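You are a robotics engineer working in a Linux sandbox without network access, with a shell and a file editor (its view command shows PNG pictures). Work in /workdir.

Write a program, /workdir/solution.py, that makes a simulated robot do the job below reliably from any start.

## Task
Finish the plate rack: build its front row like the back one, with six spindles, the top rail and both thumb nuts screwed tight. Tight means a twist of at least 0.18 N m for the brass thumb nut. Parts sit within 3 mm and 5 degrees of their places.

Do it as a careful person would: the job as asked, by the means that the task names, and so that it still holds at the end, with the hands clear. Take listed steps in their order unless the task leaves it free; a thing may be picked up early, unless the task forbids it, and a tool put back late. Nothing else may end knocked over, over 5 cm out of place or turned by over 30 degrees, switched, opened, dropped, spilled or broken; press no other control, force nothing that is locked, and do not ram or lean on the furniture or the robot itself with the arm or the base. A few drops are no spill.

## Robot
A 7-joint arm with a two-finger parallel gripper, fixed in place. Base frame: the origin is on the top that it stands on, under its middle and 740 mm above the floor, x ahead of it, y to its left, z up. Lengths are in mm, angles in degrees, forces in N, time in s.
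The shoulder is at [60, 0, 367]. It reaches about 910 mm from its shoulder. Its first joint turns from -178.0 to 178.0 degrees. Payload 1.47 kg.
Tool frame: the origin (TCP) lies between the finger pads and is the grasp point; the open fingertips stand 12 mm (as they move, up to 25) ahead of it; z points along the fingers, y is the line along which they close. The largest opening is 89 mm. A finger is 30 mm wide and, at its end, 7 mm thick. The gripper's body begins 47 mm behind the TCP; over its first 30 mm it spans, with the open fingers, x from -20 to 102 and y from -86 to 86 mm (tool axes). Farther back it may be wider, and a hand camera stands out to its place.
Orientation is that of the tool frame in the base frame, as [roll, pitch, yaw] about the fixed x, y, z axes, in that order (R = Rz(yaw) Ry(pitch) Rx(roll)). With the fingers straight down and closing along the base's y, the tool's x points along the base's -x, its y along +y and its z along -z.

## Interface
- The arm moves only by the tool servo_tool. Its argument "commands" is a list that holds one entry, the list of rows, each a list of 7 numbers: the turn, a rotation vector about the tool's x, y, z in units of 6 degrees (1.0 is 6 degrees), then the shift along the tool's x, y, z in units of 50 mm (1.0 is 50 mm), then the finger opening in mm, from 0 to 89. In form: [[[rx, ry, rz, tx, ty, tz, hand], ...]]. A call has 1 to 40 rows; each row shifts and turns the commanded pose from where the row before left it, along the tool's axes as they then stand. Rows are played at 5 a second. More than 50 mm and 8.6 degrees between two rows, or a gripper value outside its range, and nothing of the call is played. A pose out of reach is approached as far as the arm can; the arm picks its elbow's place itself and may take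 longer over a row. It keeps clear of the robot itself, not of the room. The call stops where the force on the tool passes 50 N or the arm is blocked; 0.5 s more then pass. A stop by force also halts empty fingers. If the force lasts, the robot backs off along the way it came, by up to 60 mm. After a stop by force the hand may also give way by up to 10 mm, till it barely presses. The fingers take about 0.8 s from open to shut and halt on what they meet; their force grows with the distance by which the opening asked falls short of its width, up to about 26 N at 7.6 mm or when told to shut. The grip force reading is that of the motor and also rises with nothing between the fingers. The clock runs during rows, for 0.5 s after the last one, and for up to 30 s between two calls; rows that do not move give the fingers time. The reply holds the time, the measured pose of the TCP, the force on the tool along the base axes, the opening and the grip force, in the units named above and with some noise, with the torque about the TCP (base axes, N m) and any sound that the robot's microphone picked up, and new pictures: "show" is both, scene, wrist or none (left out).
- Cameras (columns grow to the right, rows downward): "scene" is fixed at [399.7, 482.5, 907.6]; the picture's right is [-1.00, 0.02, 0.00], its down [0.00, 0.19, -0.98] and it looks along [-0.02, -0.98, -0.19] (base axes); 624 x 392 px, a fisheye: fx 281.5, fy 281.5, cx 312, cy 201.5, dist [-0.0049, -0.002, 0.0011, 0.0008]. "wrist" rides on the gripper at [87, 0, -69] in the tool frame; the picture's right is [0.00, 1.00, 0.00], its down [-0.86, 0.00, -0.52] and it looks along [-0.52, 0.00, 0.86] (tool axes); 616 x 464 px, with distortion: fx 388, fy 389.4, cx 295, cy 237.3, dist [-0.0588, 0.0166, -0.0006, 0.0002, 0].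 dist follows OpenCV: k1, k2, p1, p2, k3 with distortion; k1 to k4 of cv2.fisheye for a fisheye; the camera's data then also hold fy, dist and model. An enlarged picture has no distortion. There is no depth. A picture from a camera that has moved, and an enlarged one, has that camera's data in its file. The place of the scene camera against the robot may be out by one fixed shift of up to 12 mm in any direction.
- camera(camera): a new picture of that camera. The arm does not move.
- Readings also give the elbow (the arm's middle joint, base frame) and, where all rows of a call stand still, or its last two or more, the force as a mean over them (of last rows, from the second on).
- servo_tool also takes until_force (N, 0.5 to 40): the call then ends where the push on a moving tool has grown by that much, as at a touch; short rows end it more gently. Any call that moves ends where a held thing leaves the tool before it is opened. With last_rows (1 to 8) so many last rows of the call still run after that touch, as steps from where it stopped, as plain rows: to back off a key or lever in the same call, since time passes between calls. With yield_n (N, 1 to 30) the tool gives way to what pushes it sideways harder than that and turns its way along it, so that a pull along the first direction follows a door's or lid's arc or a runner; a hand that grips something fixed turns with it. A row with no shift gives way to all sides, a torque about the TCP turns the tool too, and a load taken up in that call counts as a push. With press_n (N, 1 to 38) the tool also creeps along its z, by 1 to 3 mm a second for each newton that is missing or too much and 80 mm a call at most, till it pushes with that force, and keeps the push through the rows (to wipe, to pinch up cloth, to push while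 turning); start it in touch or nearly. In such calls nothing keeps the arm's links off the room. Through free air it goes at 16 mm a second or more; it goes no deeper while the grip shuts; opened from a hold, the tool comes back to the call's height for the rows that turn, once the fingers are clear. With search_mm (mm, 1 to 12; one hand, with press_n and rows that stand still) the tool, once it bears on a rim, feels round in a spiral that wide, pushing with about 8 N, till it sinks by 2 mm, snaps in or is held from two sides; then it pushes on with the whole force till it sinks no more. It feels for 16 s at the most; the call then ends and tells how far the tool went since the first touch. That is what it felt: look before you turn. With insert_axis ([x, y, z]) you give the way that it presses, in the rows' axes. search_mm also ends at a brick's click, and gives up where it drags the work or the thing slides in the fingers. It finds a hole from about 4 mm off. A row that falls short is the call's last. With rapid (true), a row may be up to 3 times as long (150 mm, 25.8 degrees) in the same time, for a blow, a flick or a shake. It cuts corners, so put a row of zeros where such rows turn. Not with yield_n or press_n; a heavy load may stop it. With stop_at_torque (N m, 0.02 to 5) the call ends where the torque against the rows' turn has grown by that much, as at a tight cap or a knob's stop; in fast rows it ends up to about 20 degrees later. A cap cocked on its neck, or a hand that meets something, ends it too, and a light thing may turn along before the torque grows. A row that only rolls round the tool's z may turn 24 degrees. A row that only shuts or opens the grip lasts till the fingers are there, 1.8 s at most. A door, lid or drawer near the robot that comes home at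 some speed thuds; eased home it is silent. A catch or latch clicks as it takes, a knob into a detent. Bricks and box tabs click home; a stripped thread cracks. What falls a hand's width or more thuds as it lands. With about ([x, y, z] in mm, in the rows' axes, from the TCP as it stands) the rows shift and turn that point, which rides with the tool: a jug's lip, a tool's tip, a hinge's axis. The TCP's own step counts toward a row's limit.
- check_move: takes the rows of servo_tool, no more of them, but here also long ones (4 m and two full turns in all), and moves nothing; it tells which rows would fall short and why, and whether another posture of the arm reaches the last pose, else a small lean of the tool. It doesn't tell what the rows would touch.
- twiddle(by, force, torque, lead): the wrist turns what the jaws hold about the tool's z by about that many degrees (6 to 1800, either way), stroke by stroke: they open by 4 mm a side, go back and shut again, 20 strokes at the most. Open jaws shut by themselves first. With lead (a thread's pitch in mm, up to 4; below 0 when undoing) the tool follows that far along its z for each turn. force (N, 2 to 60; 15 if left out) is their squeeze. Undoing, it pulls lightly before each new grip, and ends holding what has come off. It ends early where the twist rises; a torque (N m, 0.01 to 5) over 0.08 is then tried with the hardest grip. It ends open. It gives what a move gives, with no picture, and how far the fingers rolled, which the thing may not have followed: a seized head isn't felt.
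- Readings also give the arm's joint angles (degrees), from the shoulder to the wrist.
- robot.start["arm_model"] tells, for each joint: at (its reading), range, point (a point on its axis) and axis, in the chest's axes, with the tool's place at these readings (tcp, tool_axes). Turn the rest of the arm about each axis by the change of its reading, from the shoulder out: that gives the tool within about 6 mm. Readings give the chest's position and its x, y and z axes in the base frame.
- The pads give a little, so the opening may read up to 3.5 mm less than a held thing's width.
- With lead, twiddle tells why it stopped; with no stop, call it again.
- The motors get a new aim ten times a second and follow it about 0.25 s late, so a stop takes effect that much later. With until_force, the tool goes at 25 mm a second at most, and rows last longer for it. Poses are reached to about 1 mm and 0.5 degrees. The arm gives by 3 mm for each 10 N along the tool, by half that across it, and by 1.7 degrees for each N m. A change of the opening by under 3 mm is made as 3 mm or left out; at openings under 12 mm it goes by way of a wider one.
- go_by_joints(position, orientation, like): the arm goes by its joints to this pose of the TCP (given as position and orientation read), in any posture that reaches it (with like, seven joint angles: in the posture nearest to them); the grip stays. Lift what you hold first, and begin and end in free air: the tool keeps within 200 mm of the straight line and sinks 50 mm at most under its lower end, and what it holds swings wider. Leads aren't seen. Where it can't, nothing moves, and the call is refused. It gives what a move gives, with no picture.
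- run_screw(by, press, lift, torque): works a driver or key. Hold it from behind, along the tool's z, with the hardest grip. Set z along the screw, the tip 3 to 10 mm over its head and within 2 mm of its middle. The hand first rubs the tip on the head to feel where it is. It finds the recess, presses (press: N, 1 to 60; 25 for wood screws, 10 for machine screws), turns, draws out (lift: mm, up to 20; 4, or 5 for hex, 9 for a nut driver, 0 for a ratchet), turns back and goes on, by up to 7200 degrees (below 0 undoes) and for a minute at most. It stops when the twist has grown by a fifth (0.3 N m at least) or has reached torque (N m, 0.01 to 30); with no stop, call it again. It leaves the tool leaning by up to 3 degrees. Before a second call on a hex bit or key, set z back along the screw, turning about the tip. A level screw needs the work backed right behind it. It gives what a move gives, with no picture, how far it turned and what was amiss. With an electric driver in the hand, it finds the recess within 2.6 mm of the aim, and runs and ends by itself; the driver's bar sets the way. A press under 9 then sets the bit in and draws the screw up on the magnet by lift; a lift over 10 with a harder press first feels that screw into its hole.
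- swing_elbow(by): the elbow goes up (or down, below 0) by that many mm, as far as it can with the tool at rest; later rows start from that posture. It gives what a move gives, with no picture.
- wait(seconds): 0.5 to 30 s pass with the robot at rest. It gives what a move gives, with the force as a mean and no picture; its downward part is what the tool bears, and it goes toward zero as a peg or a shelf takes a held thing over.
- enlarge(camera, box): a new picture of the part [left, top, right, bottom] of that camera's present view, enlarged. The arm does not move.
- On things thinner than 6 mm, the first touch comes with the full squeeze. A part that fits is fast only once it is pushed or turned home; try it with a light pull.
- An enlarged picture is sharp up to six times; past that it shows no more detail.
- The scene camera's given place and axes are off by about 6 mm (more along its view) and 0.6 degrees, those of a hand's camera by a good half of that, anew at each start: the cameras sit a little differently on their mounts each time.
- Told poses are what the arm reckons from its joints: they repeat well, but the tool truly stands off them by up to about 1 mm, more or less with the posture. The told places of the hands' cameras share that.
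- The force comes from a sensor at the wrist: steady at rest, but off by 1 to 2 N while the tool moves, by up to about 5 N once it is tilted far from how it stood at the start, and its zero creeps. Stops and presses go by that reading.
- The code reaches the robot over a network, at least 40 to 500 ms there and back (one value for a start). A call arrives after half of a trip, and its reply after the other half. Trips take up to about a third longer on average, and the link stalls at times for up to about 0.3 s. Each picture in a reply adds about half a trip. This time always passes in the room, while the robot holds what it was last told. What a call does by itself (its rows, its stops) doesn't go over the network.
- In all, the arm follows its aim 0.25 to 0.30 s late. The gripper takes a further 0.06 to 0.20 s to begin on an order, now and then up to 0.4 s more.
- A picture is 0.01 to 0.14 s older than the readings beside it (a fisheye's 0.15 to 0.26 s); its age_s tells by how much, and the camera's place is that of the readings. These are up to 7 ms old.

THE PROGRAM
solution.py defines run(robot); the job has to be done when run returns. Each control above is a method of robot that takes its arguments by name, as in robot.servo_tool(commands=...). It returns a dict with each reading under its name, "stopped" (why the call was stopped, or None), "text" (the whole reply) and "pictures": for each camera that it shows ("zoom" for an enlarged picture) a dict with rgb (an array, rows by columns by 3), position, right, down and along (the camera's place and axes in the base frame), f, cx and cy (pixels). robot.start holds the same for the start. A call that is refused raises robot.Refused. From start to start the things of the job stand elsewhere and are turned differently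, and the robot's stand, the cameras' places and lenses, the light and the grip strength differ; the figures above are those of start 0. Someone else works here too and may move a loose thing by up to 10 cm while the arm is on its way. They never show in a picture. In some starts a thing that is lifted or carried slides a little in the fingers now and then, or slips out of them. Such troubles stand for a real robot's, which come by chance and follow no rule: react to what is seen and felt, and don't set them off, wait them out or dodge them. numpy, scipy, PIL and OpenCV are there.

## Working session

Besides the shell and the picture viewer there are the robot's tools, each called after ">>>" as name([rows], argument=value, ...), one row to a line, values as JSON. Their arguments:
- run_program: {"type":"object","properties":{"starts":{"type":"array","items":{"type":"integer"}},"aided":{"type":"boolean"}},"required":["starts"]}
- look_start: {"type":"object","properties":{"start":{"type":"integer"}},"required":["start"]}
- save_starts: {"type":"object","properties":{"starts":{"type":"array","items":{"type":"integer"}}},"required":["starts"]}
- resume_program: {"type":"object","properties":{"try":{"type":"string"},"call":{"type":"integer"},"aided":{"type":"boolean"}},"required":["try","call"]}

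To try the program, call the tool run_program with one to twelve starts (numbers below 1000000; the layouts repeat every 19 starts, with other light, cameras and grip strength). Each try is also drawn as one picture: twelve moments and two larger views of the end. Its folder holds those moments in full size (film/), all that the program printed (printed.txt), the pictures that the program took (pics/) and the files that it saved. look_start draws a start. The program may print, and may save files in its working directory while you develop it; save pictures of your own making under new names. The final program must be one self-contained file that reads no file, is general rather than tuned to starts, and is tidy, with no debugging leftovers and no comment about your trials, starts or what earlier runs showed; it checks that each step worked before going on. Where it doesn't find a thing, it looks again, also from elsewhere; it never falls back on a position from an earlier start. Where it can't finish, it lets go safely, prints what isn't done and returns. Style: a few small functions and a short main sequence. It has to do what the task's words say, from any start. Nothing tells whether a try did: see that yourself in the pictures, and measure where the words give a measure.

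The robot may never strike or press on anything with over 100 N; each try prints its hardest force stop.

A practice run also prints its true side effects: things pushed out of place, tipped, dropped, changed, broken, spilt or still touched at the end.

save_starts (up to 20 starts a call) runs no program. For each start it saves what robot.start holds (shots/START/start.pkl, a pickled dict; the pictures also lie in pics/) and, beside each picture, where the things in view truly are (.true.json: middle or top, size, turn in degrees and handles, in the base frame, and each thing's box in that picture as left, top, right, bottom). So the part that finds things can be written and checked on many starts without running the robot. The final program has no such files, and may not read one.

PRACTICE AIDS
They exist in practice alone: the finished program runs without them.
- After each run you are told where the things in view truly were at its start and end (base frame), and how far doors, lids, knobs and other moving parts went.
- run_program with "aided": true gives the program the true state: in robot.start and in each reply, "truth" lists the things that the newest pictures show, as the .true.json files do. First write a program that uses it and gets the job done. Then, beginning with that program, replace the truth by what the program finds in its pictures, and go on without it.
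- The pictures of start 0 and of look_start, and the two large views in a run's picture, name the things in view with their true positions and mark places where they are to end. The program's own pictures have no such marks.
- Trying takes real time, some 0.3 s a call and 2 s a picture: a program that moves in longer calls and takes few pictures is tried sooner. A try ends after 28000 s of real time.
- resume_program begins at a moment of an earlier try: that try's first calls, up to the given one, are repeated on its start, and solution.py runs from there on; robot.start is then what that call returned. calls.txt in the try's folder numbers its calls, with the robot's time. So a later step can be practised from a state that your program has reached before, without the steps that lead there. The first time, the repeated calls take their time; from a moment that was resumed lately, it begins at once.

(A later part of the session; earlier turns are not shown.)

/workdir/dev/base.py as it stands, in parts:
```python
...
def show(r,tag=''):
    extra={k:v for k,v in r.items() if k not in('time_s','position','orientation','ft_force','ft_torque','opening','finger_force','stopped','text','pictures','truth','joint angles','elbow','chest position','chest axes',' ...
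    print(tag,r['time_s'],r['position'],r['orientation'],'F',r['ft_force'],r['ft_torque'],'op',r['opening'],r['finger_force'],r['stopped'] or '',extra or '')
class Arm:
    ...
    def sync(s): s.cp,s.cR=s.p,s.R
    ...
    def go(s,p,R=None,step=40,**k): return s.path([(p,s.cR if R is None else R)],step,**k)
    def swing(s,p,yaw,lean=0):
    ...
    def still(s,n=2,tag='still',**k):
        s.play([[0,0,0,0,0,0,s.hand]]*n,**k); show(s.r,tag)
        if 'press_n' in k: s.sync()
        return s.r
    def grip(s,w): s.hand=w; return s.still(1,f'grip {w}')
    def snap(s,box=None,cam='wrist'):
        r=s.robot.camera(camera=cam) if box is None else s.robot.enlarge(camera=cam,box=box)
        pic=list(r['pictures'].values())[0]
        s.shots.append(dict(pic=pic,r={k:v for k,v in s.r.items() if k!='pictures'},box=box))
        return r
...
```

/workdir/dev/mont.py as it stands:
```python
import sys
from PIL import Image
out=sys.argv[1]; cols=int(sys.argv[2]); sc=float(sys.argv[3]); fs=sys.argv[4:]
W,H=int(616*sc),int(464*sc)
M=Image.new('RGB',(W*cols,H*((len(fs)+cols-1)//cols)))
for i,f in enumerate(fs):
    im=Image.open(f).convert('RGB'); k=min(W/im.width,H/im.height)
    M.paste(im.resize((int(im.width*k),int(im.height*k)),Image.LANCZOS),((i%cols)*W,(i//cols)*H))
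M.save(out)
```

>>> run_program(starts=[6], aided=true)

```text
start 6: the program ran to its end; ended at 242 s after 140 calls; force stops 0; side effects: none; picture: runs/005_start6/film.png
truly, at the start (base frame, mm): plate rack middle [351.0, 406.0, 111.0], turned -90.0 degrees; maple spindle middle [277.0, 646.0, 100.0], turned -90.0 degrees; maple spindle middle [347.0, 646.0, 100.0], turned -90.0 degrees; maple spindle middle [417.0, 646.0, 100.0], turned -90.0 degrees; maple spindle middle [274.0, 166.0, 100.0], turned -90.0 degrees; maple spindle middle [344.0, 166.0, 100.0], turned -90.0 degrees; maple spindle middle [414.0, 166.0, 100.0], turned -90.0 degrees; walnut top rail middle [196.0, 407.0, 33.0], turned -90.0 degrees; brass thumb nut middle [202.0, 647.0, 22.0], turned -90.0 degrees; brass thumb nut middle [199.0, 167.0, 22.0], turned -90.0 degrees; plate rack kit board middle [316.0, 406.0, 19.0], turned -90.0 degrees
truly, at the end (base frame, mm): plate rack middle [351.0, 406.0, 111.0], turned -90.0 degrees; maple spindle middle [291.0, 511.0, 104.0], turned -90.0 degrees; maple spindle middle [291.0, 469.0, 104.0], turned -89.0 degrees; maple spindle middle [417.0, 645.0, 100.0], turned -90.0 degrees; maple spindle middle [290.0, 301.0, 104.0], turned -96.0 degrees; maple spindle middle [290.0, 343.0, 104.0], turned -77.0 degrees; maple spindle middle [291.0, 385.0, 104.0], turned -90.0 degrees; walnut top rail middle [291.0, 405.0, 183.0], turned -90.0 degrees; brass thumb nut middle [199.0, 167.0, 22.0], turned -90.0 degrees; plate rack kit board middle [316.0, 406.0, 19.0], turned -90.0 degrees
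] [179.8, -0.1, 89.5] F [0.6, -0.3, -1.0] [0.04, 0.09, -0.01] op 28.1 28.0  
rail [291.  406.4 218. ] 212.7 [290.9, 406.2, 218.2] [179.8, -0.1, 89.5] F [0.7, -0.5, -1.1] [0.08, 0.11, -0.01] op 28.1 27.7  
still 214.1 [290.9, 406.3, 218.5] [179.8, -0.1, 89.5] F [0.5, -0.4, -1.0] [0.07, 0.07, -0.01] op 28.1 28.6  
rail [291.  406.4 214. ] 215.9 [290.5, 406.1, 214.0] [179.8, -0.1, 89.5] F [0.6, -0.3, -0.8] [0.04, 0.09, -0.02] op 28.1 28.1  
still 217.3 [290.5, 406.1, 214.0] [179.8, -0.1, 89.5] F [0.7, -0.5, -0.9] [0.09, 0.1, -0.02] op 28.1 27.6  
rail [291.  406.4 210. ] 219.0 [290.8, 406.1, 210.6] [179.8, -0.1, 89.5] F [0.5, -0.2, -1.0] [0.04, 0.07, -0.02] op 28.1 28.0  
still 220.3 [290.8, 406.1, 210.2] [179.8, -0.1, 89.5] F [0.6, -0.4, -1.0] [0.07, 0.09, -0.02] op 28.1 27.9  
rail [291.  406.4 206. ] 222.2 [291.0, 406.2, 206.3] [179.8, -0.1, 89.5] F [0.5, -0.2, -0.8] [0.04, 0.08, -0.01] op 28.1 28.0  
still 223.5 [290.8, 406.0, 205.8] [179.8, -0.1, 89.5] F [0.8, -0.2, -0.7] [0.04, 0.13, -0.02] op 28.1 28.0  
rail [291.  406.4 202. ] 225.3 [290.9, 406.2, 202.1] [179.8, -0.1, 89.5] F [0.6, -0.7, -0.7] [0.11, 0.1, -0.02] op 28.1 28.0  
still 226.7 [290.9, 406.2, 202.3] [179.8, -0.1, 89.5] F [0.5, -0.5, -0.8] [0.08, 0.08, -0.02] op 28.1 28.0  
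rail [291.  406.4 198. ] 228.4 [290.8, 406.1, 197.7] [179.8, -0.1, 89.5] F [0.4, -0.4, -1.0] [0.06, 0.07, -0.01] op 28.1 28.0  
still 229.8 [290.8, 406.2, 197.9] [179.8, -0.1, 89.5] F [0.6, -0.3, -0.8] [0.05, 0.09, -0.02] op 28.1 28.5  
rail [291.  406.4 194. ] 231.6 [290.9, 406.8, 196.5] [179.8, -0.2, 89.5] F [-0.7, -2.9, 4.9] [0.08, 0.18, -0.01] op 28.1 28.3  
still 232.9 [290.9, 406.3, 194.4] [179.8, -0.1, 89.5] F [1.3, -0.3, 0.0] [0.04, 0.13, -0.03] op 28.1 28.2  
rail [291.  406.4 190. ] 234.8 [290.9, 406.6, 194.2] [179.8, -0.1, 89.5] F [0.7, -0.2, 0.1] [0.13, 0.14, 0.02] op 28.1 27.8 stopped in row 4: the force on the tool changed by as much as was asked; the commanded pose now lies on the row's line, as far along as the tool got {'stopped in row 4': "the force on the tool changed by as much as was asked; the commanded pose now lies on the row's line, as far along as the tool got"}
still 236.1 [291.0, 406.6, 194.2] [179.8, -0.2, 89.5] F [0.4, -0.5, 0.0] [0.22, 0.09, 0.0] op 28.1 28.0  
grip 45 239.1 [290.7, 405.9, 194.5] [179.9, -0.1, 89.5] F [0.5, -0.5, 0.0] [0.09, 0.07, -0.02] op 45.2 0.0  
go [290.9 406.6 294.2] 240.8 [290.6, 406.2, 294.7] [179.9, -0.2, 89.5] F [0.5, -0.3, 0.1] [0.05, 0.07, -0.02] op 45.2 0.1
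```

```bash
cd /workdir; f=$(ls -d runs/*/ | tail -1)printed.txt; head -20 $f | cut -c1-260; echo ...; grep -A1 insert $f | cut -c1-260; tail -42 $f | cut -c1-260
```

```text
swing [277. 646. 274.] 5.8 [276.8, 646.3, 272.9] [-180.0, 0.1, -0.3] F [0.3, 0.1, -0.6] [-0.02, 0.03, 0.0] op 29.6 0.0  
   J [76.6, 49.1, -10.2, 54.1, 8.0, 77.4, 68.4]
go [277. 646. 229.] 7.2 [276.4, 646.2, 228.5] [180.0, 0.0, -0.1] F [-0.4, -0.2, 0.1] [0.06, -0.05, 0.0] op 29.6 0.1  
go [277. 646. 179.] 9.6 [277.1, 645.8, 178.7] [180.0, 0.0, -0.1] F [-0.2, 0.0, -0.1] [0.0, -0.02, 0.0] op 29.6 0.1  
still 11.0 [277.1, 645.8, 179.0] [180.0, 0.0, -0.1] F [0.1, 0.0, -0.3] [0.0, 0.02, 0.01] op 29.6 0.0  
grip 0 12.5 [277.1, 645.8, 178.9] [180.0, 0.0, -0.1] F [-0.1, -0.1, -0.3] [0.02, -0.03, 0.0] op 12.0 27.8  
still 13.9 [277.1, 645.8, 178.9] [180.0, 0.0, -0.1] F [0.3, -0.1, -0.1] [0.03, 0.03, 0.0] op 12.0 28.2  
go [277. 646. 209.] 16.5 [277.3, 646.1, 208.7] [-179.9, 0.0, -0.1] F [0.0, -0.2, -0.6] [0.04, 0.0, 0.0] op 12.0 28.5  
go [277. 646. 389.] 18.5 [276.5, 644.8, 356.9] [-179.9, 0.0, -0.1] F [0.0, -0.2, 0.0] [0.04, 0.0, 0.0] op 12.0 28.0  {'out of reach, approached as far as the arm can': 'row 5 (row 5: the arm is stretched; short by 32.0 mm and 0.0 degrees)'}
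swing [291.7 511.4 389. ] 21.2 [291.3, 510.7, 388.8] [-179.9, 0.0, -0.5] F [0.5, 0.0, -0.2] [0.01, 0.07, 0.0] op 12.0 28.2  
   J [74.4, 16.7, -10.6, 85.9, 3.2, 77.7, 64.1]
go [291.7 511.4 204. ] 23.1 [291.7, 511.7, 203.7] [-179.8, 0.0, -0.6] F [0.3, -0.2, 0.2] [0.04, 0.05, 0.0] op 12.0 28.0  
still 24.6 [291.7, 511.2, 203.6] [-179.9, 0.0, -0.6] F [0.1, -0.2, -0.3] [0.03, 0.02, -0.01] op 12.0 27.8  
insert [291.7 511.4 176. ] 30.5 [291.3, 511.4, 182.9] [-179.9, 0.0, -0.6] F [0.1, -0.4, 1.0] [0.07, -0.05, 0.0] op 12.0 27.9 stopped in row 18: the force on the tool changed by as much as was asked; the commanded pose now lies on the row's line, as far along a
still 31.8 [291.3, 511.5, 182.9] [-180.0, 0.0, -0.6] F [-0.1, -0.7, 0.8] [0.04, -0.04, 0.0] op 12.0 28.2  
grip 26 34.0 [291.3, 511.4, 182.8] [-180.0, 0.0, -0.6] F [0.1, -0.3, 0.1] [0.06, 0.02, 0.0] op 25.6 0.0  
go [291.7 511.4 274. ] 35.7 [291.3, 511.3, 274.6] [-179.9, 0.0, -0.2] F [0.0, 0.4, -0.3] [-0.04, 0.01, 0.0] op 25.6 0.0  
swing [347. 646. 274.] 37.8 [346.1, 645.5, 274.3] [-180.0, 0.0, -0.1] F [0.1, 0.0, 0.0] [0.02, 0.02, 0.0] op 25.6 0.0  
   J [67.3, 65.0, -5.5, 25.0, 5.0, 90.1, 65.1]
go [347. 646. 229.] 39.2 [346.5, 646.4, 229.2] [180.0, 0.0, 0.0] F [-0.1, -0.2, 0.2] [0.05, -0.02, -0.01] op 25.6 0.0  
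...
insert [291.7 511.4 176. ] 30.5 [291.3, 511.4, 182.9] [-179.9, 0.0, -0.6] F [0.1, -0.4, 1.0] [0.07, -0.05, 0.0] op 12.0 27.9 stopped in row 18: the force on the tool changed by as much as was asked; the commanded pose now lies on the row's line, as far along a
still 31.8 [291.3, 511.5, 182.9] [-180.0, 0.0, -0.6] F [-0.1, -0.7, 0.8] [0.04, -0.04, 0.0] op 12.0 28.2  
--
insert [291.4 469.4 176. ] 59.2 [291.5, 470.3, 182.3] [179.9, 0.1, -0.5] F [0.2, -0.4, 1.1] [0.02, 0.05, -0.01] op 12.0 28.1 stopped in row 19: the force on the tool changed by as much as was asked; the commanded pose now lies on the row's line, as far along a
still 60.6 [291.1, 469.1, 182.5] [180.0, 0.0, -0.5] F [0.3, 0.1, -0.2] [0.08, -0.02, -0.01] op 12.0 28.3  
--
insert [291.1 427.4 176. ] 86.9 [291.3, 425.8, 175.0] [180.0, 0.0, 0.0] F [-0.1, -0.4, 0.0] [0.06, -0.01, 0.0] op 0.0 22.5  
still 88.2 [291.3, 425.9, 175.3] [180.0, 0.0, 0.0] F [-0.1, -0.3, 0.0] [0.06, -0.01, 0.0] op 0.0 23.3  
--
insert [290.3 301.4 176. ] 116.3 [291.5, 300.5, 182.7] [-179.9, -0.1, 0.0] F [0.2, 0.4, 0.2] [0.05, -0.05, -0.01] op 12.0 27.7 stopped in row 18: the force on the tool changed by as much as was asked; the commanded pose now lies on the row's line, as far along
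still 117.7 [291.5, 300.6, 182.7] [-179.9, -0.1, 0.0] F [0.0, 0.0, 0.1] [0.08, -0.06, -0.01] op 12.0 27.4  
--
insert [290.6 343.4 176. ] 144.9 [290.4, 343.6, 183.1] [179.7, 0.0, -0.5] F [-0.1, -0.3, 0.5] [0.01, -0.02, -0.01] op 12.0 27.7 stopped in row 17: the force on the tool changed by as much as was asked; the commanded pose now lies on the row's line, as far alon
still 146.3 [290.1, 343.2, 183.1] [179.9, 0.0, -0.5] F [0.4, 0.4, -0.1] [0.08, -0.02, 0.0] op 12.0 27.6  
--
insert [290.9 385.4 176. ] 175.1 [291.3, 385.0, 182.5] [-179.9, 0.0, -0.4] F [0.6, 0.1, 0.6] [0.06, 0.08, -0.01] op 12.0 28.0 stopped in row 18: the force on the tool changed by as much as was asked; the commanded pose now lies on the row's line, as far along 
still 176.5 [291.3, 385.0, 182.5] [180.0, 0.0, -0.4] F [0.5, -0.2, 0.7] [0.08, 0.05, -0.01] op 12.0 28.0  
   J [44.8, -6.0, 13.6, 113.1, 1.4, 72.8, 58.3]
go [290.9 385.4 204. ] 169.2 [290.5, 384.2, 203.5] [180.0, 0.0, -0.4] F [0.4, -0.2, -0.2] [0.04, 0.07, -0.01] op 12.0 27.9  
still 170.6 [290.6, 384.3, 203.8] [180.0, 0.0, -0.4] F [0.4, -0.3, -0.2] [0.05, 0.06, -0.02] op 12.0 27.7  
insert [290.9 385.4 176. ] 175.1 [291.3, 385.0, 182.5] [-179.9, 0.0, -0.4] F [0.6, 0.1, 0.6] [0.06, 0.08, -0.01] op 12.0 28.0 stopped in row 18: the force on the tool changed by as much as was asked; the commanded pose now lies on the row's line, as far along 
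still 176.5 [291.3, 385.0, 182.5] [180.0, 0.0, -0.4] F [0.5, -0.2, 0.7] [0.08, 0.05, -0.01] op 12.0 28.0  
grip 26 178.0 [291.1, 384.6, 182.4] [180.0, 0.0, -0.4] F [0.4, -0.1, -0.3] [0.03, 0.07, -0.02] op 25.6 0.0  
go [290.9 385.4 274. ] 179.6 [290.2, 385.4, 274.3] [-179.9, -0.1, -0.4] F [0.6, 0.0, -0.1] [0.02, 0.1, -0.02] op 25.6 0.0  
swing [196. 407. 274.] 183.8 [195.3, 407.1, 274.4] [179.8, -0.1, 89.6] F [0.3, -0.3, 0.0] [0.04, 0.05, -0.01] op 44.4 0.0  
   J [50.4, -4.5, 21.0, 130.8, 1.7, 53.2, -19.4]
go [196. 407.  94.] 185.7 [195.7, 407.0, 94.1] [179.8, 0.0, 89.4] F [0.5, -0.1, -0.1] [0.02, 0.08, -0.01] op 44.8 0.0  
go [196. 407.  47.] 189.2 [196.0, 406.5, 46.2] [179.8, -0.1, 89.5] F [0.6, -0.6, -0.1] [0.1, 0.09, -0.02] op 44.4 0.0  
still 190.5 [196.1, 406.5, 46.6] [179.8, -0.1, 89.5] F [0.4, -0.4, -0.1] [0.07, 0.07, -0.01] op 44.4 0.1  
grip 0 192.0 [196.0, 406.5, 46.6] [179.8, -0.1, 89.5] F [0.6, -0.1, -0.1] [0.14, 0.12, 0.0] op 28.1 28.0  
still 193.4 [196.1, 406.6, 46.5] [179.8, -0.2, 89.5] F [0.7, 0.1, 0.0] [0.0, 0.1, -0.01] op 28.1 27.5  
go [196. 407.  67.] 195.8 [195.1, 406.8, 67.2] [179.8, -0.1, 89.5] F [0.6, -0.2, -1.1] [0.04, 0.09, -0.02] op 28.1 28.2  
still 197.2 [195.1, 406.9, 67.0] [179.8, -0.1, 89.5] F [0.6, -0.2, -1.0] [0.04, 0.09, -0.02] op 28.1 27.8  
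go [196. 407. 254.] 199.1 [195.3, 406.4, 254.3] [179.8, -0.1, 89.5] F [0.7, -0.2, -0.6] [0.05, 0.1, -0.02] op 28.1 27.9  
go [291.  406.4 254. ] 200.7 [291.1, 406.2, 253.9] [179.8, -0.1, 89.5] F [0.5, -0.4, -1.6] [0.05, 0.08, -0.01] op 28.1 27.7  
go [291.  406.4 232. ] 202.2 [290.7, 406.0, 231.9] [179.8, -0.1, 89.5] F [0.4, -0.6, -0.8] [0.09, 0.07, -0.02] op 28.1 28.1  
still 203.6 [290.7, 406.0, 232.2] [179.8, -0.1, 89.5] F [0.7, -0.4, -1.2] [0.06, 0.1, -0.02] op 28.1 28.3  
rail [291.  406.4 226. ] 206.4 [291.0, 406.3, 226.0] [179.8, -0.1, 89.5] F [0.8, -0.4, -1.0] [0.06, 0.11, -0.01] op 28.1 27.8  
still 207.8 [291.0, 406.3, 226.1] [179.8, -0.1, 89.5] F [0.7, -0.3, -0.7] [0.05, 0.11, -0.01] op 28.1 27.6  
rail [291.  406.4 222. ] 209.5 [290.9, 406.1, 221.7] [179.8, -0.1, 89.5] F [0.6, -0.2, -1.0] [0.03, 0.09, -0.01] op 28.1 27.5  
still 210.9 [290.9, 406.3, 221.9] [179.8, -0.1, 89.5] F [0.6, -0.3, -1.0] [0.04, 0.09, -0.01] op 28.1 28.0  
rail [291.  406.4 218. ] 212.7 [290.9, 406.2, 218.2] [179.8, -0.1, 89.5] F [0.7, -0.5, -1.1] [0.08, 0.11, -0.01] op 28.1 27.7  
still 214.1 [290.9, 406.3, 218.5] [179.8, -0.1, 89.5] F [0.5, -0.4, -1.0] [0.07, 0.07, -0.01] op 28.1 28.6  
rail [291.  406.4 214. ] 215.9 [290.5, 406.1, 214.0] [179.8, -0.1, 89.5] F [0.6, -0.3, -0.8] [0.04, 0.09, -0.02] op 28.1 28.1  
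still 217.3 [290.5, 406.1, 214.0] [179.8, -0.1, 89.5] F [0.7, -0.5, -0.9] [0.09, 0.1, -0.02] op 28.1 27.6  
rail [291.  406.4 210. ] 219.0 [290.8, 406.1, 210.6] [179.8, -0.1, 89.5] F [0.5, -0.2, -1.0] [0.04, 0.07, -0.02] op 28.1 28.0  
still 220.3 [290.8, 406.1, 210.2] [179.8, -0.1, 89.5] F [0.6, -0.4, -1.0] [0.07, 0.09, -0.02] op 28.1 27.9  
rail [291.  406.4 206. ] 222.2 [291.0, 406.2, 206.3] [179.8, -0.1, 89.5] F [0.5, -0.2, -0.8] [0.04, 0.08, -0.01] op 28.1 28.0  
still 223.5 [290.8, 406.0, 205.8] [179.8, -0.1, 89.5] F [0.8, -0.2, -0.7] [0.04, 0.13, -0.02] op 28.1 28.0  
rail [291.  406.4 202. ] 225.3 [290.9, 406.2, 202.1] [179.8, -0.1, 89.5] F [0.6, -0.7, -0.7] [0.11, 0.1, -0.02] op 28.1 28.0  
still 226.7 [290.9, 406.2, 202.3] [179.8, -0.1, 89.5] F [0.5, -0.5, -0.8] [0.08, 0.08, -0.02] op 28.1 28.0  
rail [291.  406.4 198. ] 228.4 [290.8, 406.1, 197.7] [179.8, -0.1, 89.5] F [0.4, -0.4, -1.0] [0.06, 0.07, -0.01] op 28.1 28.0  
still 229.8 [290.8, 406.2, 197.9] [179.8, -0.1, 89.5] F [0.6, -0.3, -0.8] [0.05, 0.09, -0.02] op 28.1 28.5  
rail [291.  406.4 194. ] 231.6 [290.9, 406.8, 196.5] [179.8, -0.2, 89.5] F [-0.7, -2.9, 4.9] [0.08, 0.18, -0.01] op 28.1 28.3  
still 232.9 [290.9, 406.3, 194.4] [179.8, -0.1, 89.5] F [1.3, -0.3, 0.0] [0.04, 0.13, -0.03] op 28.1 28.2  
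rail [291.  406.4 190. ] 234.8 [290.9, 406.6, 194.2] [179.8, -0.1, 89.5] F [0.7, -0.2, 0.1] [0.13, 0.14, 0.02] op 28.1 27.8 stopped in row 4: the force on the tool changed by as much as was asked; the commanded pose now lies on the row's line, as far along as 
still 236.1 [291.0, 406.6, 194.2] [179.8, -0.2, 89.5] F [0.4, -0.5, 0.0] [0.22, 0.09, 0.0] op 28.1 28.0  
grip 45 239.1 [290.7, 405.9, 194.5] [179.9, -0.1, 89.5] F [0.5, -0.5, 0.0] [0.09, 0.07, -0.02] op 45.2 0.0  
go [290.9 406.6 294.2] 240.8 [290.6, 406.2, 294.7] [179.9, -0.2, 89.5] F [0.5, -0.3, 0.1] [0.05, 0.07, -0.02] op 45.2 0.1  
```

```bash
cd /workdir/runs/005_start6/pics; ls *.png | tr '\n' ' '; f=($(ls *.png | grep -v ^000)); python3 /workdir/dev/mont.py /workdir/pics/m.png 4 0.75 ${f[@]:0:6} ${f[@]:10:6}
```

```text
000_scene.png 000_wrist.png 004_wrist.png 010_wrist.png 014_wrist.png 019_wrist.png 020_zoom.png 024_zoom.png 080_wrist.png 081_zoom.png 085_zoom.png 125_wrist.png 128_wrist.png 134_wrist.png 142_wrist.png 166_wrist.png 167_scene.png 170_wrist.png 
```

View /workdir/pics/m.png

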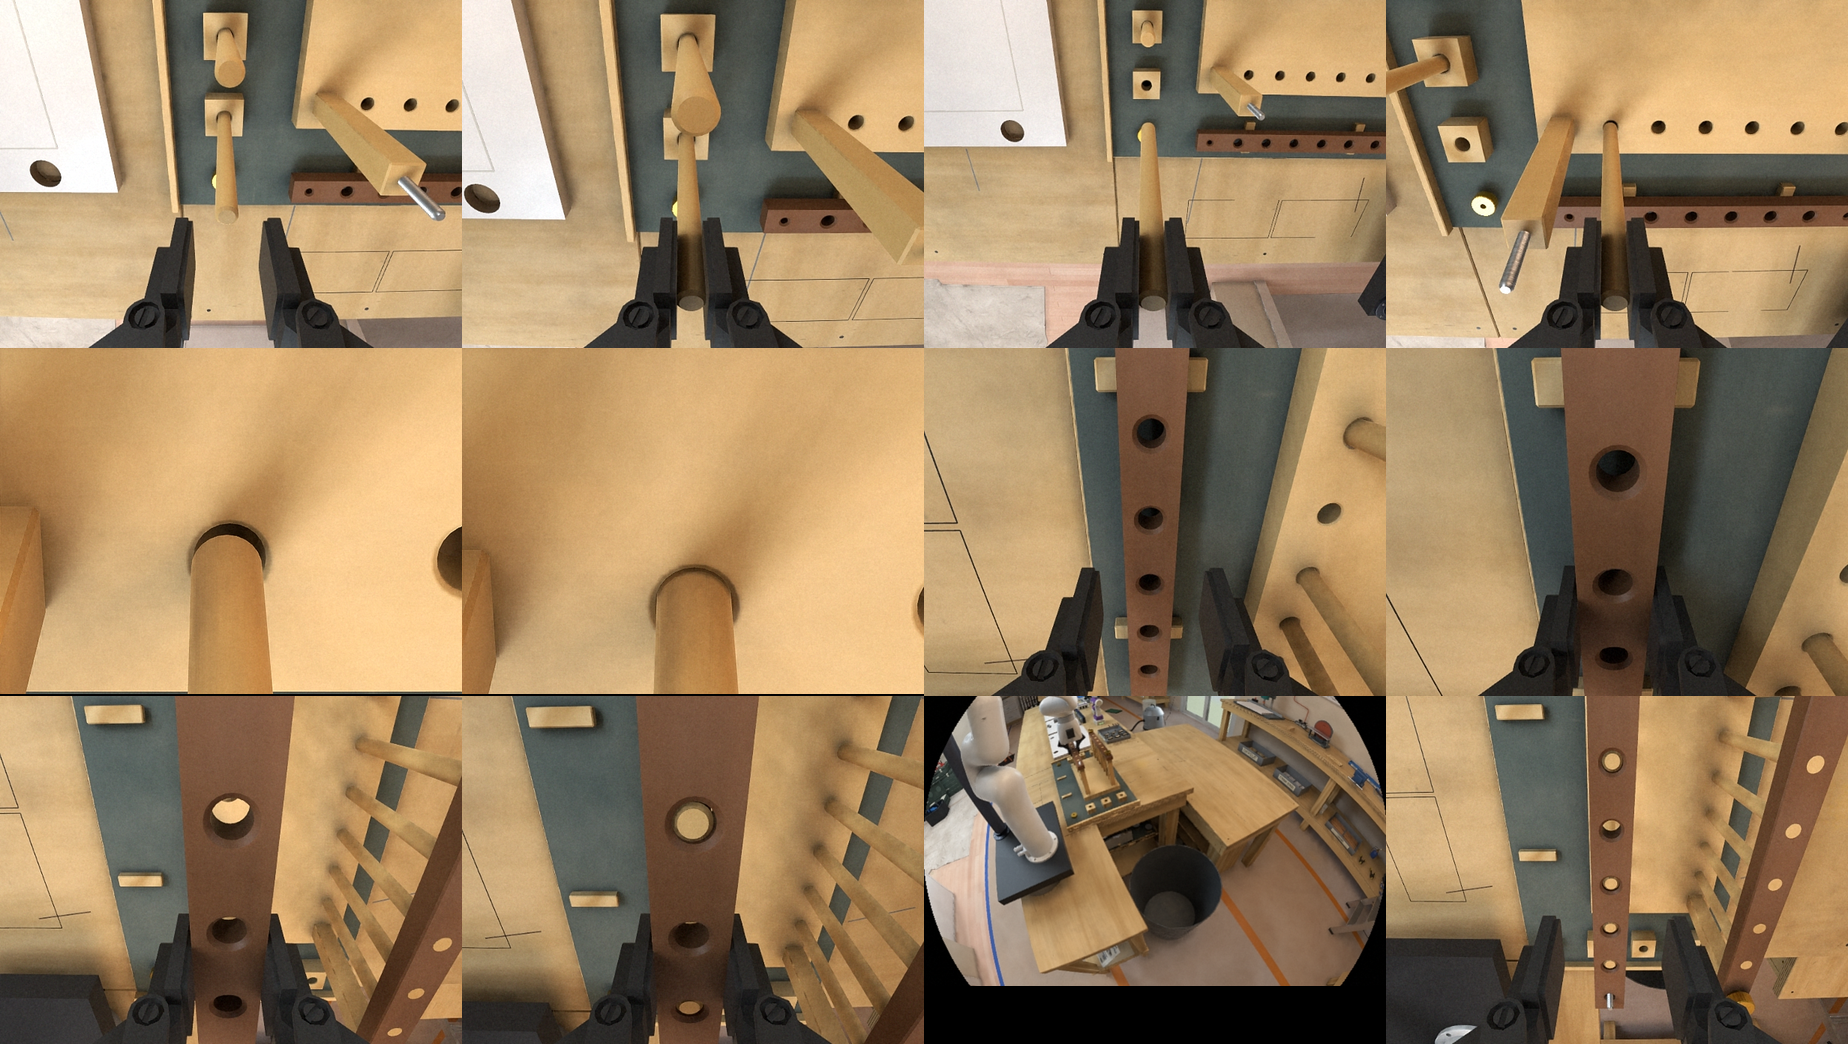

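```bash
cd /workdir; cat dev/base.py > solution.py; cat >> solution.py <<'EOF'
def run(robot):
    a=Arm(robot); a.hand=45
    a.swing([200,406,270],90); a.go([200,406,60])
    for w in (89,45,33,25,12,0):
        a.grip(w); a.go([200,406,20],step=1,until_force=3,tag=f'touch {w}'); a.still(); a.go([200,406,48])
    a.grip(45)
    a.go([200,406,270]); a.swing([199,167,270],0); a.go([199,167,100]); a.snap(); a.snap([220,180,370,290])
    a.go([199,167,42],step=10); a.still(); a.snap()
    a.grip(0); a.go([199,167,100]); a.snap(); a.snap([200,250,400,400])
    a.go([199,167,280]); a.go([290.5,259.3,280]); a.go([290.5,259.3,260]);a.still(); a.snap(); a.snap([200,220,400,370])
    a.go([290.5,259.3,230],step=1,until_force=3,tag='stud'); a.still(); a.snap([200,220,400,370])
    pickle.dump(a.shots,open('shots.pkl','wb'))
    for i in range(3):
        r=robot.twiddle(by=1800,lead=1.25,torque=0.25); a.r=r; show(r,'tw'); 
        a.snap([200,220,400,370])
    print(r['text'])
EOF
sed -i "s/r\['stopped'\] or '',extra or ''/(r['stopped'] or '')[:40],{k[:20]:str(v)[:200] for k,v in extra.items() if not k.startswith('stopped')} or ''/" dev/base.py solution.py
```

```text
(no output)
```

>>> resume_program(try="runs/005_start6", call=140)

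```text
start 6: the program ran to its end; ended at 377 s after 57 calls; force stops 0; side effects: none; picture: runs/006_start6/film.png
truly, at the start (base frame, mm): plate rack middle [351.0, 406.0, 111.0], turned -90.0 degrees; maple spindle middle [277.0, 646.0, 100.0], turned -90.0 degrees; maple spindle middle [347.0, 646.0, 100.0], turned -90.0 degrees; maple spindle middle [417.0, 646.0, 100.0], turned -90.0 degrees; maple spindle middle [274.0, 166.0, 100.0], turned -90.0 degrees; maple spindle middle [344.0, 166.0, 100.0], turned -90.0 degrees; maple spindle middle [414.0, 166.0, 100.0], turned -90.0 degrees; walnut top rail middle [196.0, 407.0, 33.0], turned -90.0 degrees; brass thumb nut middle [202.0, 647.0, 22.0], turned -90.0 degrees; brass thumb nut middle [199.0, 167.0, 22.0], turned -90.0 degrees; plate rack kit board middle [316.0, 406.0, 19.0], turned -90.0 degrees
truly, at the end (base frame, mm): plate rack middle [351.0, 406.0, 111.0], turned -90.0 degrees; maple spindle middle [290.0, 301.0, 104.0], turned -96.0 degrees; maple spindle middle [290.0, 343.0, 104.0], turned -77.0 degrees; maple spindle middle [291.0, 385.0, 104.0], turned -90.0 degrees; walnut top rail middle [291.0, 405.0, 183.0], turned -90.0 degrees; brass thumb nut middle [251.0, 196.0, 27.0], turned -153.0 degrees; plate rack kit board middle [316.0, 406.0, 19.0], turned -90.0 degrees
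.5, 167.2, 41.2] [180.0, 0.1, -0.4] F [1.0, -0.5, -0.1] [0.08, 0.16, -0.02] op 44.4 0.1  
still 310.8 [198.2, 167.2, 41.5] [180.0, 0.1, -0.3] F [0.7, -0.7, 0.0] [0.11, 0.11, -0.02] op 44.4 0.1  
grip 0 313.5 [198.3, 167.3, 41.7] [-179.9, 0.1, -0.3] F [0.6, -0.1, -0.2] [0.04, 0.1, -0.01] op 25.2 27.5  
go [199. 167. 100.] 316.2 [197.5, 167.0, 100.2] [180.0, 0.1, -0.3] F [1.0, -0.5, -0.8] [0.08, 0.14, -0.01] op 25.2 27.9  
go [199. 167. 280.] 319.4 [198.0, 167.0, 174.7] [180.0, 0.1, -0.3] F [0.6, -0.8, -1.1] [0.13, 0.1, -0.02] op 25.2 28.1  {'out of reach, approa': "row 3 (row 3: the arm would meet the robot's body; short by 33.0 mm and 0.0 degrees)"}
go [290.5 259.3 280. ] 320.4 [204.9, 174.3, 182.8] [180.0, 0.1, -0.3] F [0.3, -0.5, -1.1] [0.08, 0.06, -0.01] op 25.2 28.0  {'out of reach, approa': "row 1 (row 1: the arm would meet the robot's body; short by 21.0 mm and 0.0 degrees)"}
go [290.5 259.3 260. ] 321.6 [206.9, 175.8, 183.9] [180.0, 0.1, -0.3] F [1.1, -0.7, -1.1] [0.12, 0.17, -0.02] op 25.2 28.1  {'out of reach, approa': "row 1 (row 1: the arm would meet the robot's body; short by 33.0 mm and 0.0 degrees)"}
still 322.9 [206.9, 175.7, 183.9] [180.0, 0.1, -0.3] F [1.0, -0.8, -1.1] [0.12, 0.16, -0.03] op 25.2 27.9  
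stud [290.5 259.3 230. ] 353.5 [243.3, 212.6, 204.3] [-179.6, -0.2, -0.3] F [0.5, -0.5, -0.6] [0.08, 0.08, -0.02] op 25.2 27.6  
still 354.9 [243.3, 212.5, 204.3] [-179.6, -0.2, -0.3] F [0.4, -0.6, -0.6] [0.1, 0.06, -0.03] op 25.2 28.3  
tw 370.1 [243.4, 212.7, 201.4] [-179.6, -0.2, -0.8] F [0.8, -0.7, -0.1] [0.1, 0.13, -0.03] op 0.0 22.8 the grip shut on nothing {'heard': 'thud', 'fingers rolled': '0.0', 'strokes': '0'}
tw 373.2 [243.5, 212.6, 201.4] [-179.6, -0.2, -0.8] F [1.0, -0.5, -0.3] [0.08, 0.14, -0.03] op 0.0 22.8 the jaws are shut, and hold nothing {'fingers rolled': '0.0', 'strokes': '0'}
tw 376.3 [243.4, 212.6, 201.4] [-179.6, -0.2, -0.8] F [0.8, -0.7, -0.4] [0.11, 0.12, -0.03] op 0.0 22.2 the jaws are shut, and hold nothing {'fingers rolled': '0.0', 'strokes': '0'}
time_s: 376.3
position: [243.4, 212.6, 201.4]
orientation: [-179.6, -0.2, -0.8]
ft_force: [0.8, -0.7, -0.4]
mean force: [0.93, -0.56, -0.26]
ft_torque: [0.11, 0.12, -0.03]
opening: 0.0
finger_force: 22.2
joint angles: [124.4, 37.7, -95.5, 140.5, -131.6, -54.9, 175.5]
elbow: [3.9, 174.0, 602.0]
chest position: [-0.2, -0.1, 367.2]
chest axes: [[1.0, 0.0, 0.0], [0.0, 1.0, 0.0], [0.0, 0.0, 1.0]]
fingers rolled: 0.0
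strokes: 0
stopped: the jaws are shut, and hold nothing
```

```bash
cd /workdir; f=$(ls -d runs/*/ | tail -1)printed.txt; grep -E "^(swing|   J|still|go \[199)" $f | head -15 | cut -c1-220; cd runs/006_start6/pics;  f=($(ls *.png | grep -v ^000)); python3 /workdir/dev/mont.py /workdir/pics/m.png 3 0.7 ${f[@]:0:6}
```

```text
swing [200. 406. 270.] 243.1 [200.3, 405.7, 270.3] [179.9, -0.1, 89.9] F [0.6, -0.4, -0.3] [0.07, 0.09, -0.02] op 45.2 0.0  
   J [47.3, -4.1, 23.4, 131.0, 1.9, 52.6, -20.4]
still 256.7 [200.5, 405.7, 26.5] [-180.0, 0.1, 90.3] F [-0.1, -0.6, 0.9] [0.07, 0.04, -0.02] op 88.8 0.2  
still 265.2 [200.7, 405.4, 37.6] [-180.0, 0.1, 90.3] F [1.1, -0.4, 0.7] [0.07, 0.14, -0.03] op 44.8 0.2  
still 273.4 [198.8, 406.2, 38.8] [-180.0, 0.1, 90.3] F [0.5, -0.4, 0.4] [0.05, 0.07, -0.03] op 32.8 0.0  
still 280.3 [200.3, 406.4, 39.2] [-179.9, 0.1, 90.4] F [0.1, -0.6, 0.6] [0.13, 0.06, -0.01] op 24.8 0.0  
still 287.7 [199.8, 405.9, 39.1] [180.0, 0.1, 90.3] F [0.6, -0.9, 0.9] [0.06, 0.08, -0.03] op 11.6 0.0  
still 295.2 [199.9, 406.2, 38.7] [-179.9, 0.1, 90.3] F [0.4, -0.7, 0.8] [0.06, 0.09, -0.01] op 0.0 22.7  
swing [199. 167. 270.] 304.0 [198.2, 167.2, 269.3] [-179.9, 0.1, -0.2] F [0.7, -0.3, -0.3] [0.06, 0.12, -0.02] op 44.4 0.1  
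   J [30.3, -55.9, 19.1, 166.7, 17.1, 68.6, 35.0]
go [199. 167. 100.] 305.9 [198.4, 167.2, 99.6] [179.8, 0.0, -0.4] F [0.5, -0.5, -0.1] [0.09, 0.08, -0.01] op 44.4 0.0  
go [199. 167.  42.] 309.4 [198.5, 167.2, 41.2] [180.0, 0.1, -0.4] F [1.0, -0.5, -0.1] [0.08, 0.16, -0.02] op 44.4 0.1  
still 310.8 [198.2, 167.2, 41.5] [180.0, 0.1, -0.3] F [0.7, -0.7, 0.0] [0.11, 0.11, -0.02] op 44.4 0.1  
go [199. 167. 100.] 316.2 [197.5, 167.0, 100.2] [180.0, 0.1, -0.3] F [1.0, -0.5, -0.8] [0.08, 0.14, -0.01] op 25.2 27.9  
go [199. 167. 280.] 319.4 [198.0, 167.0, 174.7] [180.0, 0.1, -0.3] F [0.6, -0.8, -1.1] [0.13, 0.1, -0.02] op 25.2 28.1  {'out of reach, approa': "row 3 (row 3: the arm would meet the robot's body; short by 33.0 mm and 0.
```

View /workdir/pics/m.png

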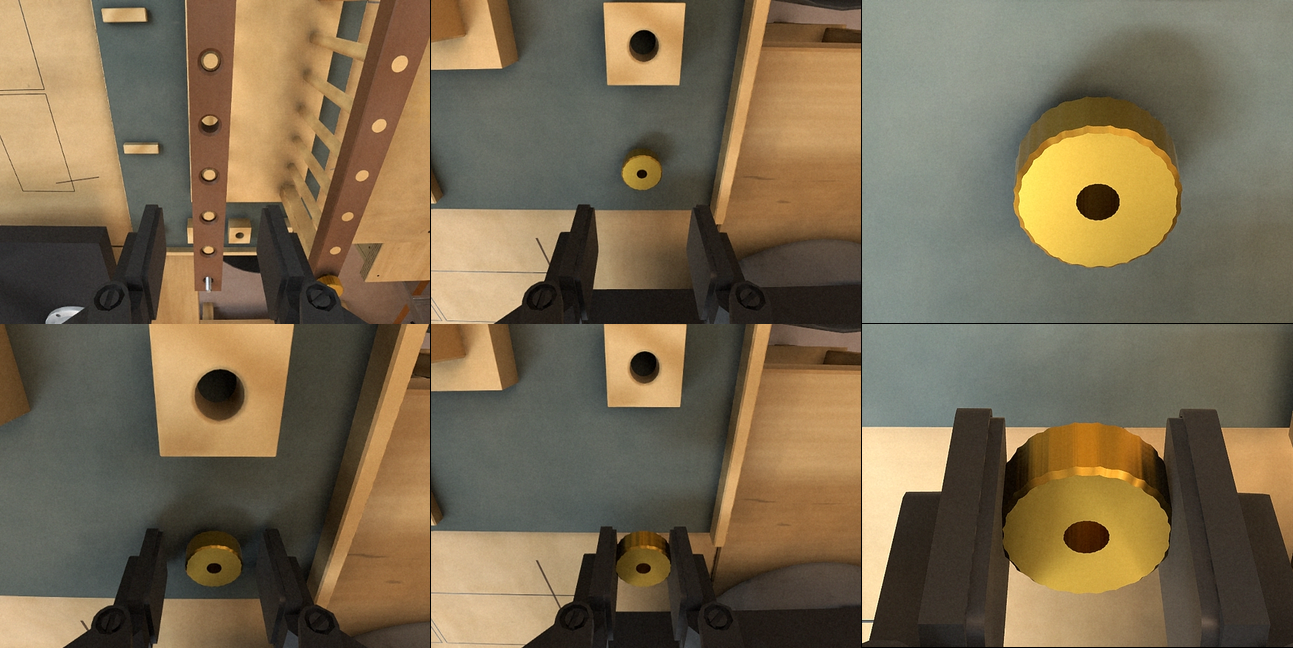

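```bash
cd /workdir; cat dev/base.py > solution.py; cat >> solution.py <<'EOF'
import builtins
def run(robot):
    global show
    show=lambda *a:None
    a=Arm(robot); a.hand=45
    def J(t): print(t,a.r['position'],a.r['orientation'],a.r['joint angles'],a.r['elbow'],a.r['stopped'] or '',[v[:90] for k,v in a.r.items() if 'reach' in k])
    def reset():
        a.r=robot.go_by_joints(position=[330,-150,330],orientation=[180,0,-30],like=[-30,-20,0,130,0,70,0]); a.sync(); J('reset')
    a.swing([350,100,400],0); reset()
    for (x,y,yaw) in [(199,-167,0),(196,-83,0),(195,-109,-90)]:
        a.swing([x+60,y-30,250],yaw); J('hover')
        for p in [(x+60,y-30,150),(x+30,y-15,110),(x,y,80),(x,y,42),(x,y,80),(x+30,y-15,110),(x+60,y-30,150),(x+60,y-30,250)]:
            a.go(p); J(p)
        reset()
    x,y=196,-83
    a.swing([x,y,300],0); J('hover')
    for z in (250,200,150,100,42,100,150,200,250,300):
        a.go((x,y,z)); J(z)
    reset()
    for yaw,hand in ((0,45),(90,45),(0,89)):
        a.hand=hand; a.swing([330,-150,330],yaw); a.still()
        p=robot.start['pictures']['scene']; d=np.array([330,-150,420])-p['position']; c=np.array([d@p['right'],d@p['down'],d@p['along']]); th=np.arctan2(np.hypot(c[0],c[1]),c[2]); uv=np.array([p['cx'],p['cy']])+p['f']*th*c[:2]/np.hypot(c[0],c[1]); print(uv)
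        a.snap(cam='scene')
EOF
```

```text
(no output)
```

>>> run_program(starts=[7])

```text
start 7: the program ran to its end; ended at 94 s after 53 calls; force stops 0; side effects: none; picture: runs/007_start7/film.png
truly, at the start (base frame, mm): plate rack middle [360.0, 366.0, 111.0], turned -87.0 degrees; maple spindle middle [273.0, 601.0, 100.0], turned -87.0 degrees; maple spindle middle [342.0, 605.0, 100.0], turned -87.0 degrees; maple spindle middle [412.0, 609.0, 100.0], turned -87.0 degrees; maple spindle middle [297.0, 122.0, 100.0], turned -87.0 degrees; maple spindle middle [367.0, 126.0, 100.0], turned -87.0 degrees; maple spindle middle [437.0, 129.0, 100.0], turned -87.0 degrees; walnut top rail middle [205.0, 358.0, 33.0], turned -87.0 degrees; brass thumb nut middle [198.0, 598.0, 22.0], turned -87.0 degrees; brass thumb nut middle [222.0, 118.0, 22.0], turned -87.0 degrees; plate rack kit board middle [325.0, 364.0, 19.0], turned -87.0 degrees
truly, at the end (base frame, mm): plate rack middle [360.0, 366.0, 111.0], turned -87.0 degrees; maple spindle middle [273.0, 601.0, 100.0], turned -87.0 degrees; maple spindle middle [342.0, 605.0, 100.0], turned -87.0 degrees; maple spindle middle [412.0, 609.0, 100.0], turned -87.0 degrees; maple spindle middle [297.0, 122.0, 100.0], turned -87.0 degrees; maple spindle middle [367.0, 126.0, 100.0], turned -87.0 degrees; walnut top rail middle [205.0, 358.0, 33.0], turned -87.0 degrees; brass thumb nut middle [222.0, 118.0, 22.0], turned -87.0 degrees
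] [17.0, -46.2, -67.5, 170.1, -59.8, 50.6, 95.1] [-115.0, -103.9, 584.0]  []
(255, -139, 250) [255.1, -138.4, 250.4] [-179.9, -0.2, -89.9] [13.3, -62.4, -46.6, 163.6, -42.2, 74.1, 91.0] [-167.9, -93.1, 534.9]  []
reset [330.1, -150.1, 330.0] [180.0, -0.1, -30.1] [-41.9, -33.0, 11.1, 145.8, 6.6, 66.7, -5.0] [-20.2, 85.0, 640.9]  []
   J [-18.5, -73.7, -10.0, 168.3, -9.5, 85.5, -20.8]
hover [195.8, -83.5, 299.5] [-179.8, 0.2, 0.3] [-18.5, -73.7, -10.0, 168.3, -9.5, 85.5, -20.8] [-196.0, 76.1, 499.0]  []
250 [195.7, -83.0, 250.1] [-179.7, 0.2, 0.1] [-20.2, -74.8, -11.9, 176.6, -11.5, 78.5, -21.1] [-196.9, 83.0, 493.0]  []
200 [195.4, -82.8, 199.8] [-179.8, 0.2, 0.2] [3.3, -86.9, -48.1, 181.0, -47.9, 86.4, 3.9] [-227.8, -56.1, 418.0]  []
150 [196.7, -83.6, 167.7] [-179.9, 0.1, 0.1] [15.5, -115.7, -76.7, 181.2, -76.0, 115.5, 16.8] [-186.1, -120.7, 251.0]  ['row 2 (row 2: joint 2, 4 at its end (1 is at the shoulder); short by 17.0 mm and 0.0 degre']
100 [197.4, -84.8, 162.5] [-179.9, 0.6, 0.1] [15.6, -115.6, -79.1, 181.0, -78.3, 115.9, 16.8] [-185.0, -122.1, 249.1]  ['row 1 (row 1: joint 2, 4 at its end (1 is at the shoulder); short by 29.0 mm and 0.0 degre']
42 [199.4, -85.0, 153.5] [-179.3, 0.9, 0.2] [15.1, -115.7, -83.7, 180.8, -82.3, 116.3, 16.3] [-184.0, -120.1, 245.0]  ['row 1 (row 1: joint 2, 4 at its end (1 is at the shoulder); short by 21.0 mm and 0.0 degre']
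100 [199.4, -85.6, 152.1] [-179.3, 1.0, 0.2] [14.7, -115.4, -84.4, 180.9, -82.9, 116.1, 16.0] [-185.0, -118.1, 245.9]  ['row 1 (row 1: joint 2, 4 at its end (1 is at the shoulder); short by 26.0 mm and 0.0 degre']
150 [199.4, -85.5, 152.2] [-179.3, 1.0, 0.1] [14.6, -115.4, -84.4, 180.9, -82.9, 116.1, 16.0] [-185.0, -118.1, 245.9]  ['row 1 (row 1: joint 2, 4 at its end (1 is at the shoulder); short by 5.0 mm and 0.0 degree']
200 [199.2, -84.6, 202.7] [-179.5, 0.9, 0.2] [23.4, -106.7, -60.9, 176.3, -61.0, 109.1, 20.2] [-186.1, -157.0, 307.0]  []
250 [199.0, -84.7, 253.1] [-179.4, 0.9, 0.2] [29.0, -100.2, -46.2, 170.0, -47.1, 107.6, 21.6] [-180.1, -175.9, 351.0]  []
300 [198.7, -84.3, 302.6] [-179.4, 0.9, 0.2] [34.7, -95.4, -37.1, 162.5, -38.5, 109.8, 23.8] [-164.9, -194.1, 381.1]  []
reset [330.0, -150.0, 330.2] [-180.0, 0.0, -30.2] [-41.9, -32.9, 11.1, 145.7, 6.6, 66.8, -5.0] [-19.0, 84.9, 641.0]  []
   J [-34.7, -32.5, 4.9, 145.9, 2.9, 66.4, -32.0]
[349.31 301.94]
   J [-15.7, -33.0, -11.6, 145.7, -6.8, 66.9, -112.9]
[349.31 301.94]
   J [-34.4, -32.4, 4.6, 145.9, 2.7, 66.4, -31.7]
[349.31 301.94]
```

```bash
cd /workdir; f=$(ls -d runs/*/ | tail -1)printed.txt; grep -v "^   J" $f | head -28 | cut -c1-250
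```

```text
reset [330.1, -150.4, 329.9] [-180.0, 0.1, -30.0] [-41.9, -32.8, 11.1, 145.7, 6.5, 66.8, -5.2] [-19.1, 84.9, 641.0]  []
hover [258.6, -196.6, 249.8] [-179.9, 0.0, 0.0] [-40.8, -33.2, -4.0, 160.2, -2.6, 53.1, -42.6] [-31.3, 74.0, 641.1]  []
(259, -197, 150) [259.1, -196.7, 150.1] [179.9, 0.1, 0.0] [-40.0, -14.9, -5.4, 167.0, -3.2, 27.9, -42.4] [38.0, 12.1, 664.0]  []
(229, -182, 110) [229.2, -181.8, 110.2] [179.9, 0.0, 0.0] [-41.3, -9.6, -7.1, 173.5, -4.6, 15.9, -44.0] [57.0, -5.9, 664.9]  []
(199, -167, 80) [199.0, -166.4, 80.1] [179.9, 0.0, 0.0] [-43.8, -3.0, -8.8, 178.6, -7.0, 4.3, -45.7] [80.8, -31.0, 661.9]  []
(199, -167, 42) [199.2, -166.3, 42.1] [179.9, 0.0, 0.0] [-46.9, 13.7, -5.2, 175.7, -7.0, -9.4, -45.0] [138.8, -90.8, 638.9]  []
(199, -167, 80) [199.4, -166.6, 79.9] [179.8, -0.1, 0.1] [-55.9, -2.9, 7.6, 178.6, 4.7, 4.1, -53.0] [86.9, -27.2, 662.0]  []
(229, -182, 110) [229.1, -181.4, 110.5] [179.8, 0.0, 0.1] [-54.1, -9.8, 8.9, 173.7, 4.9, 16.0, -50.1] [66.9, 3.9, 665.0]  []
(259, -197, 150) [258.7, -196.6, 150.5] [179.8, 0.0, 0.0] [-52.7, -15.3, 9.4, 167.2, 5.0, 27.9, -48.1] [49.8, 26.9, 663.0]  []
(259, -197, 250) [259.4, -196.4, 250.1] [179.7, -0.1, 0.1] [-53.0, -33.8, 8.8, 160.3, 5.9, 53.0, -49.3] [-5.9, 101.0, 639.1]  []
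reset [330.3, -150.1, 330.1] [179.9, -0.2, -30.0] [-42.1, -33.0, 11.4, 145.8, 6.6, 66.6, -5.1] [-20.0, 86.0, 640.9]  []
hover [255.5, -112.2, 249.6] [-179.9, -0.1, 0.0] [-21.8, -49.4, -8.6, 168.6, -7.4, 60.6, -23.8] [-118.0, 63.0, 596.9]  []
(256, -113, 150) [254.5, -112.3, 149.8] [-179.8, 0.1, -0.2] [-22.5, -29.0, -11.2, 177.3, -10.1, 31.9, -23.5] [-34.0, 27.9, 648.1]  []
(226, -98, 110) [225.0, -96.9, 110.4] [-179.8, 0.0, -0.1] [16.6, -48.2, -78.2, 178.2, -76.4, 48.5, 14.3] [-128.0, -110.1, 569.8]  []
(196, -83, 80) [200.6, -84.7, 84.6] [-179.8, 0.1, -0.1] [15.8, -43.8, -89.3, 181.2, -90.2, 43.8, 17.4] [-120.0, -105.9, 579.0]  ['row 2 (row 2: joint 4 at its end (1 is at the shoulder); short by 7.0 mm and 0.0 degrees)']
(196, -83, 42) [196.3, -83.3, 41.5] [-179.8, 0.0, -0.1] [38.5, -44.1, -116.2, 175.2, -111.3, 42.1, 32.0] [-82.9, -173.8, 560.9]  []
(196, -83, 80) [196.7, -83.7, 78.8] [-179.8, 0.1, -0.1] [17.3, -34.3, -89.4, 181.1, -90.6, 34.3, 19.0] [-80.9, -99.0, 608.9]  []
(226, -98, 110) [226.4, -98.5, 109.9] [-179.8, 0.1, -0.1] [15.5, -42.1, -75.2, 178.1, -72.9, 42.6, 12.7] [-106.0, -99.0, 593.0]  []
(256, -113, 150) [256.6, -112.9, 149.8] [-179.8, 0.0, -0.1] [19.0, -49.0, -66.0, 172.4, -60.2, 52.4, 10.1] [-120.0, -113.1, 575.0]  []
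(256, -113, 250) [256.5, -113.3, 250.1] [-179.9, 0.0, -0.1] [16.8, -65.2, -45.0, 165.3, -41.3, 75.9, 6.2] [-168.8, -108.1, 524.1]  []
reset [330.0, -150.3, 329.8] [-179.9, 0.0, -30.0] [-42.0, -32.9, 11.1, 145.8, 6.7, 66.7, -5.3] [-19.0, 85.0, 641.0]  []
hover [254.6, -138.7, 249.4] [180.0, -0.1, -90.1] [-25.6, -45.2, -10.3, 166.6, -8.6, 58.5, 61.8] [-98.7, 66.0, 610.1]  []
(255, -139, 150) [254.1, -138.8, 149.9] [179.9, 0.0, -89.9] [-26.3, -25.0, -12.6, 174.6, -10.7, 30.4, 61.4] [-14.0, 23.9, 654.0]  []
(225, -124, 110) [224.9, -124.2, 109.8] [-180.0, -0.1, -89.9] [-25.0, -19.0, -21.0, 181.0, -22.4, 18.1, 66.4] [7.0, 4.0, 660.1]  []
(195, -109, 80) [194.2, -109.3, 79.8] [-179.9, -0.1, -89.9] [14.9, -35.5, -91.1, 178.8, -89.6, 35.4, 102.9] [-92.2, -95.0, 604.9]  []
(195, -109, 42) [194.4, -109.8, 67.8] [-180.0, -0.1, -90.0] [24.5, -33.7, -100.7, 176.6, -95.8, 33.2, 108.6] [-73.9, -118.0, 605.0]  ["row 1 (row 1: the arm would meet the robot's body; short by 26.0 mm and 0.0 degrees)"]
(195, -109, 80) [195.1, -108.1, 80.0] [-180.0, -0.1, -89.9] [15.4, -32.6, -89.9, 178.8, -88.2, 32.7, 103.2] [-78.2, -92.0, 614.0]  []
(225, -124, 110) [225.1, -123.2, 110.3] [-180.0, -0.1, -89.9] [13.8, -39.7, -76.4, 175.8, -71.8, 40.8, 97.6] [-99.9, -91.8, 600.0]  []
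```

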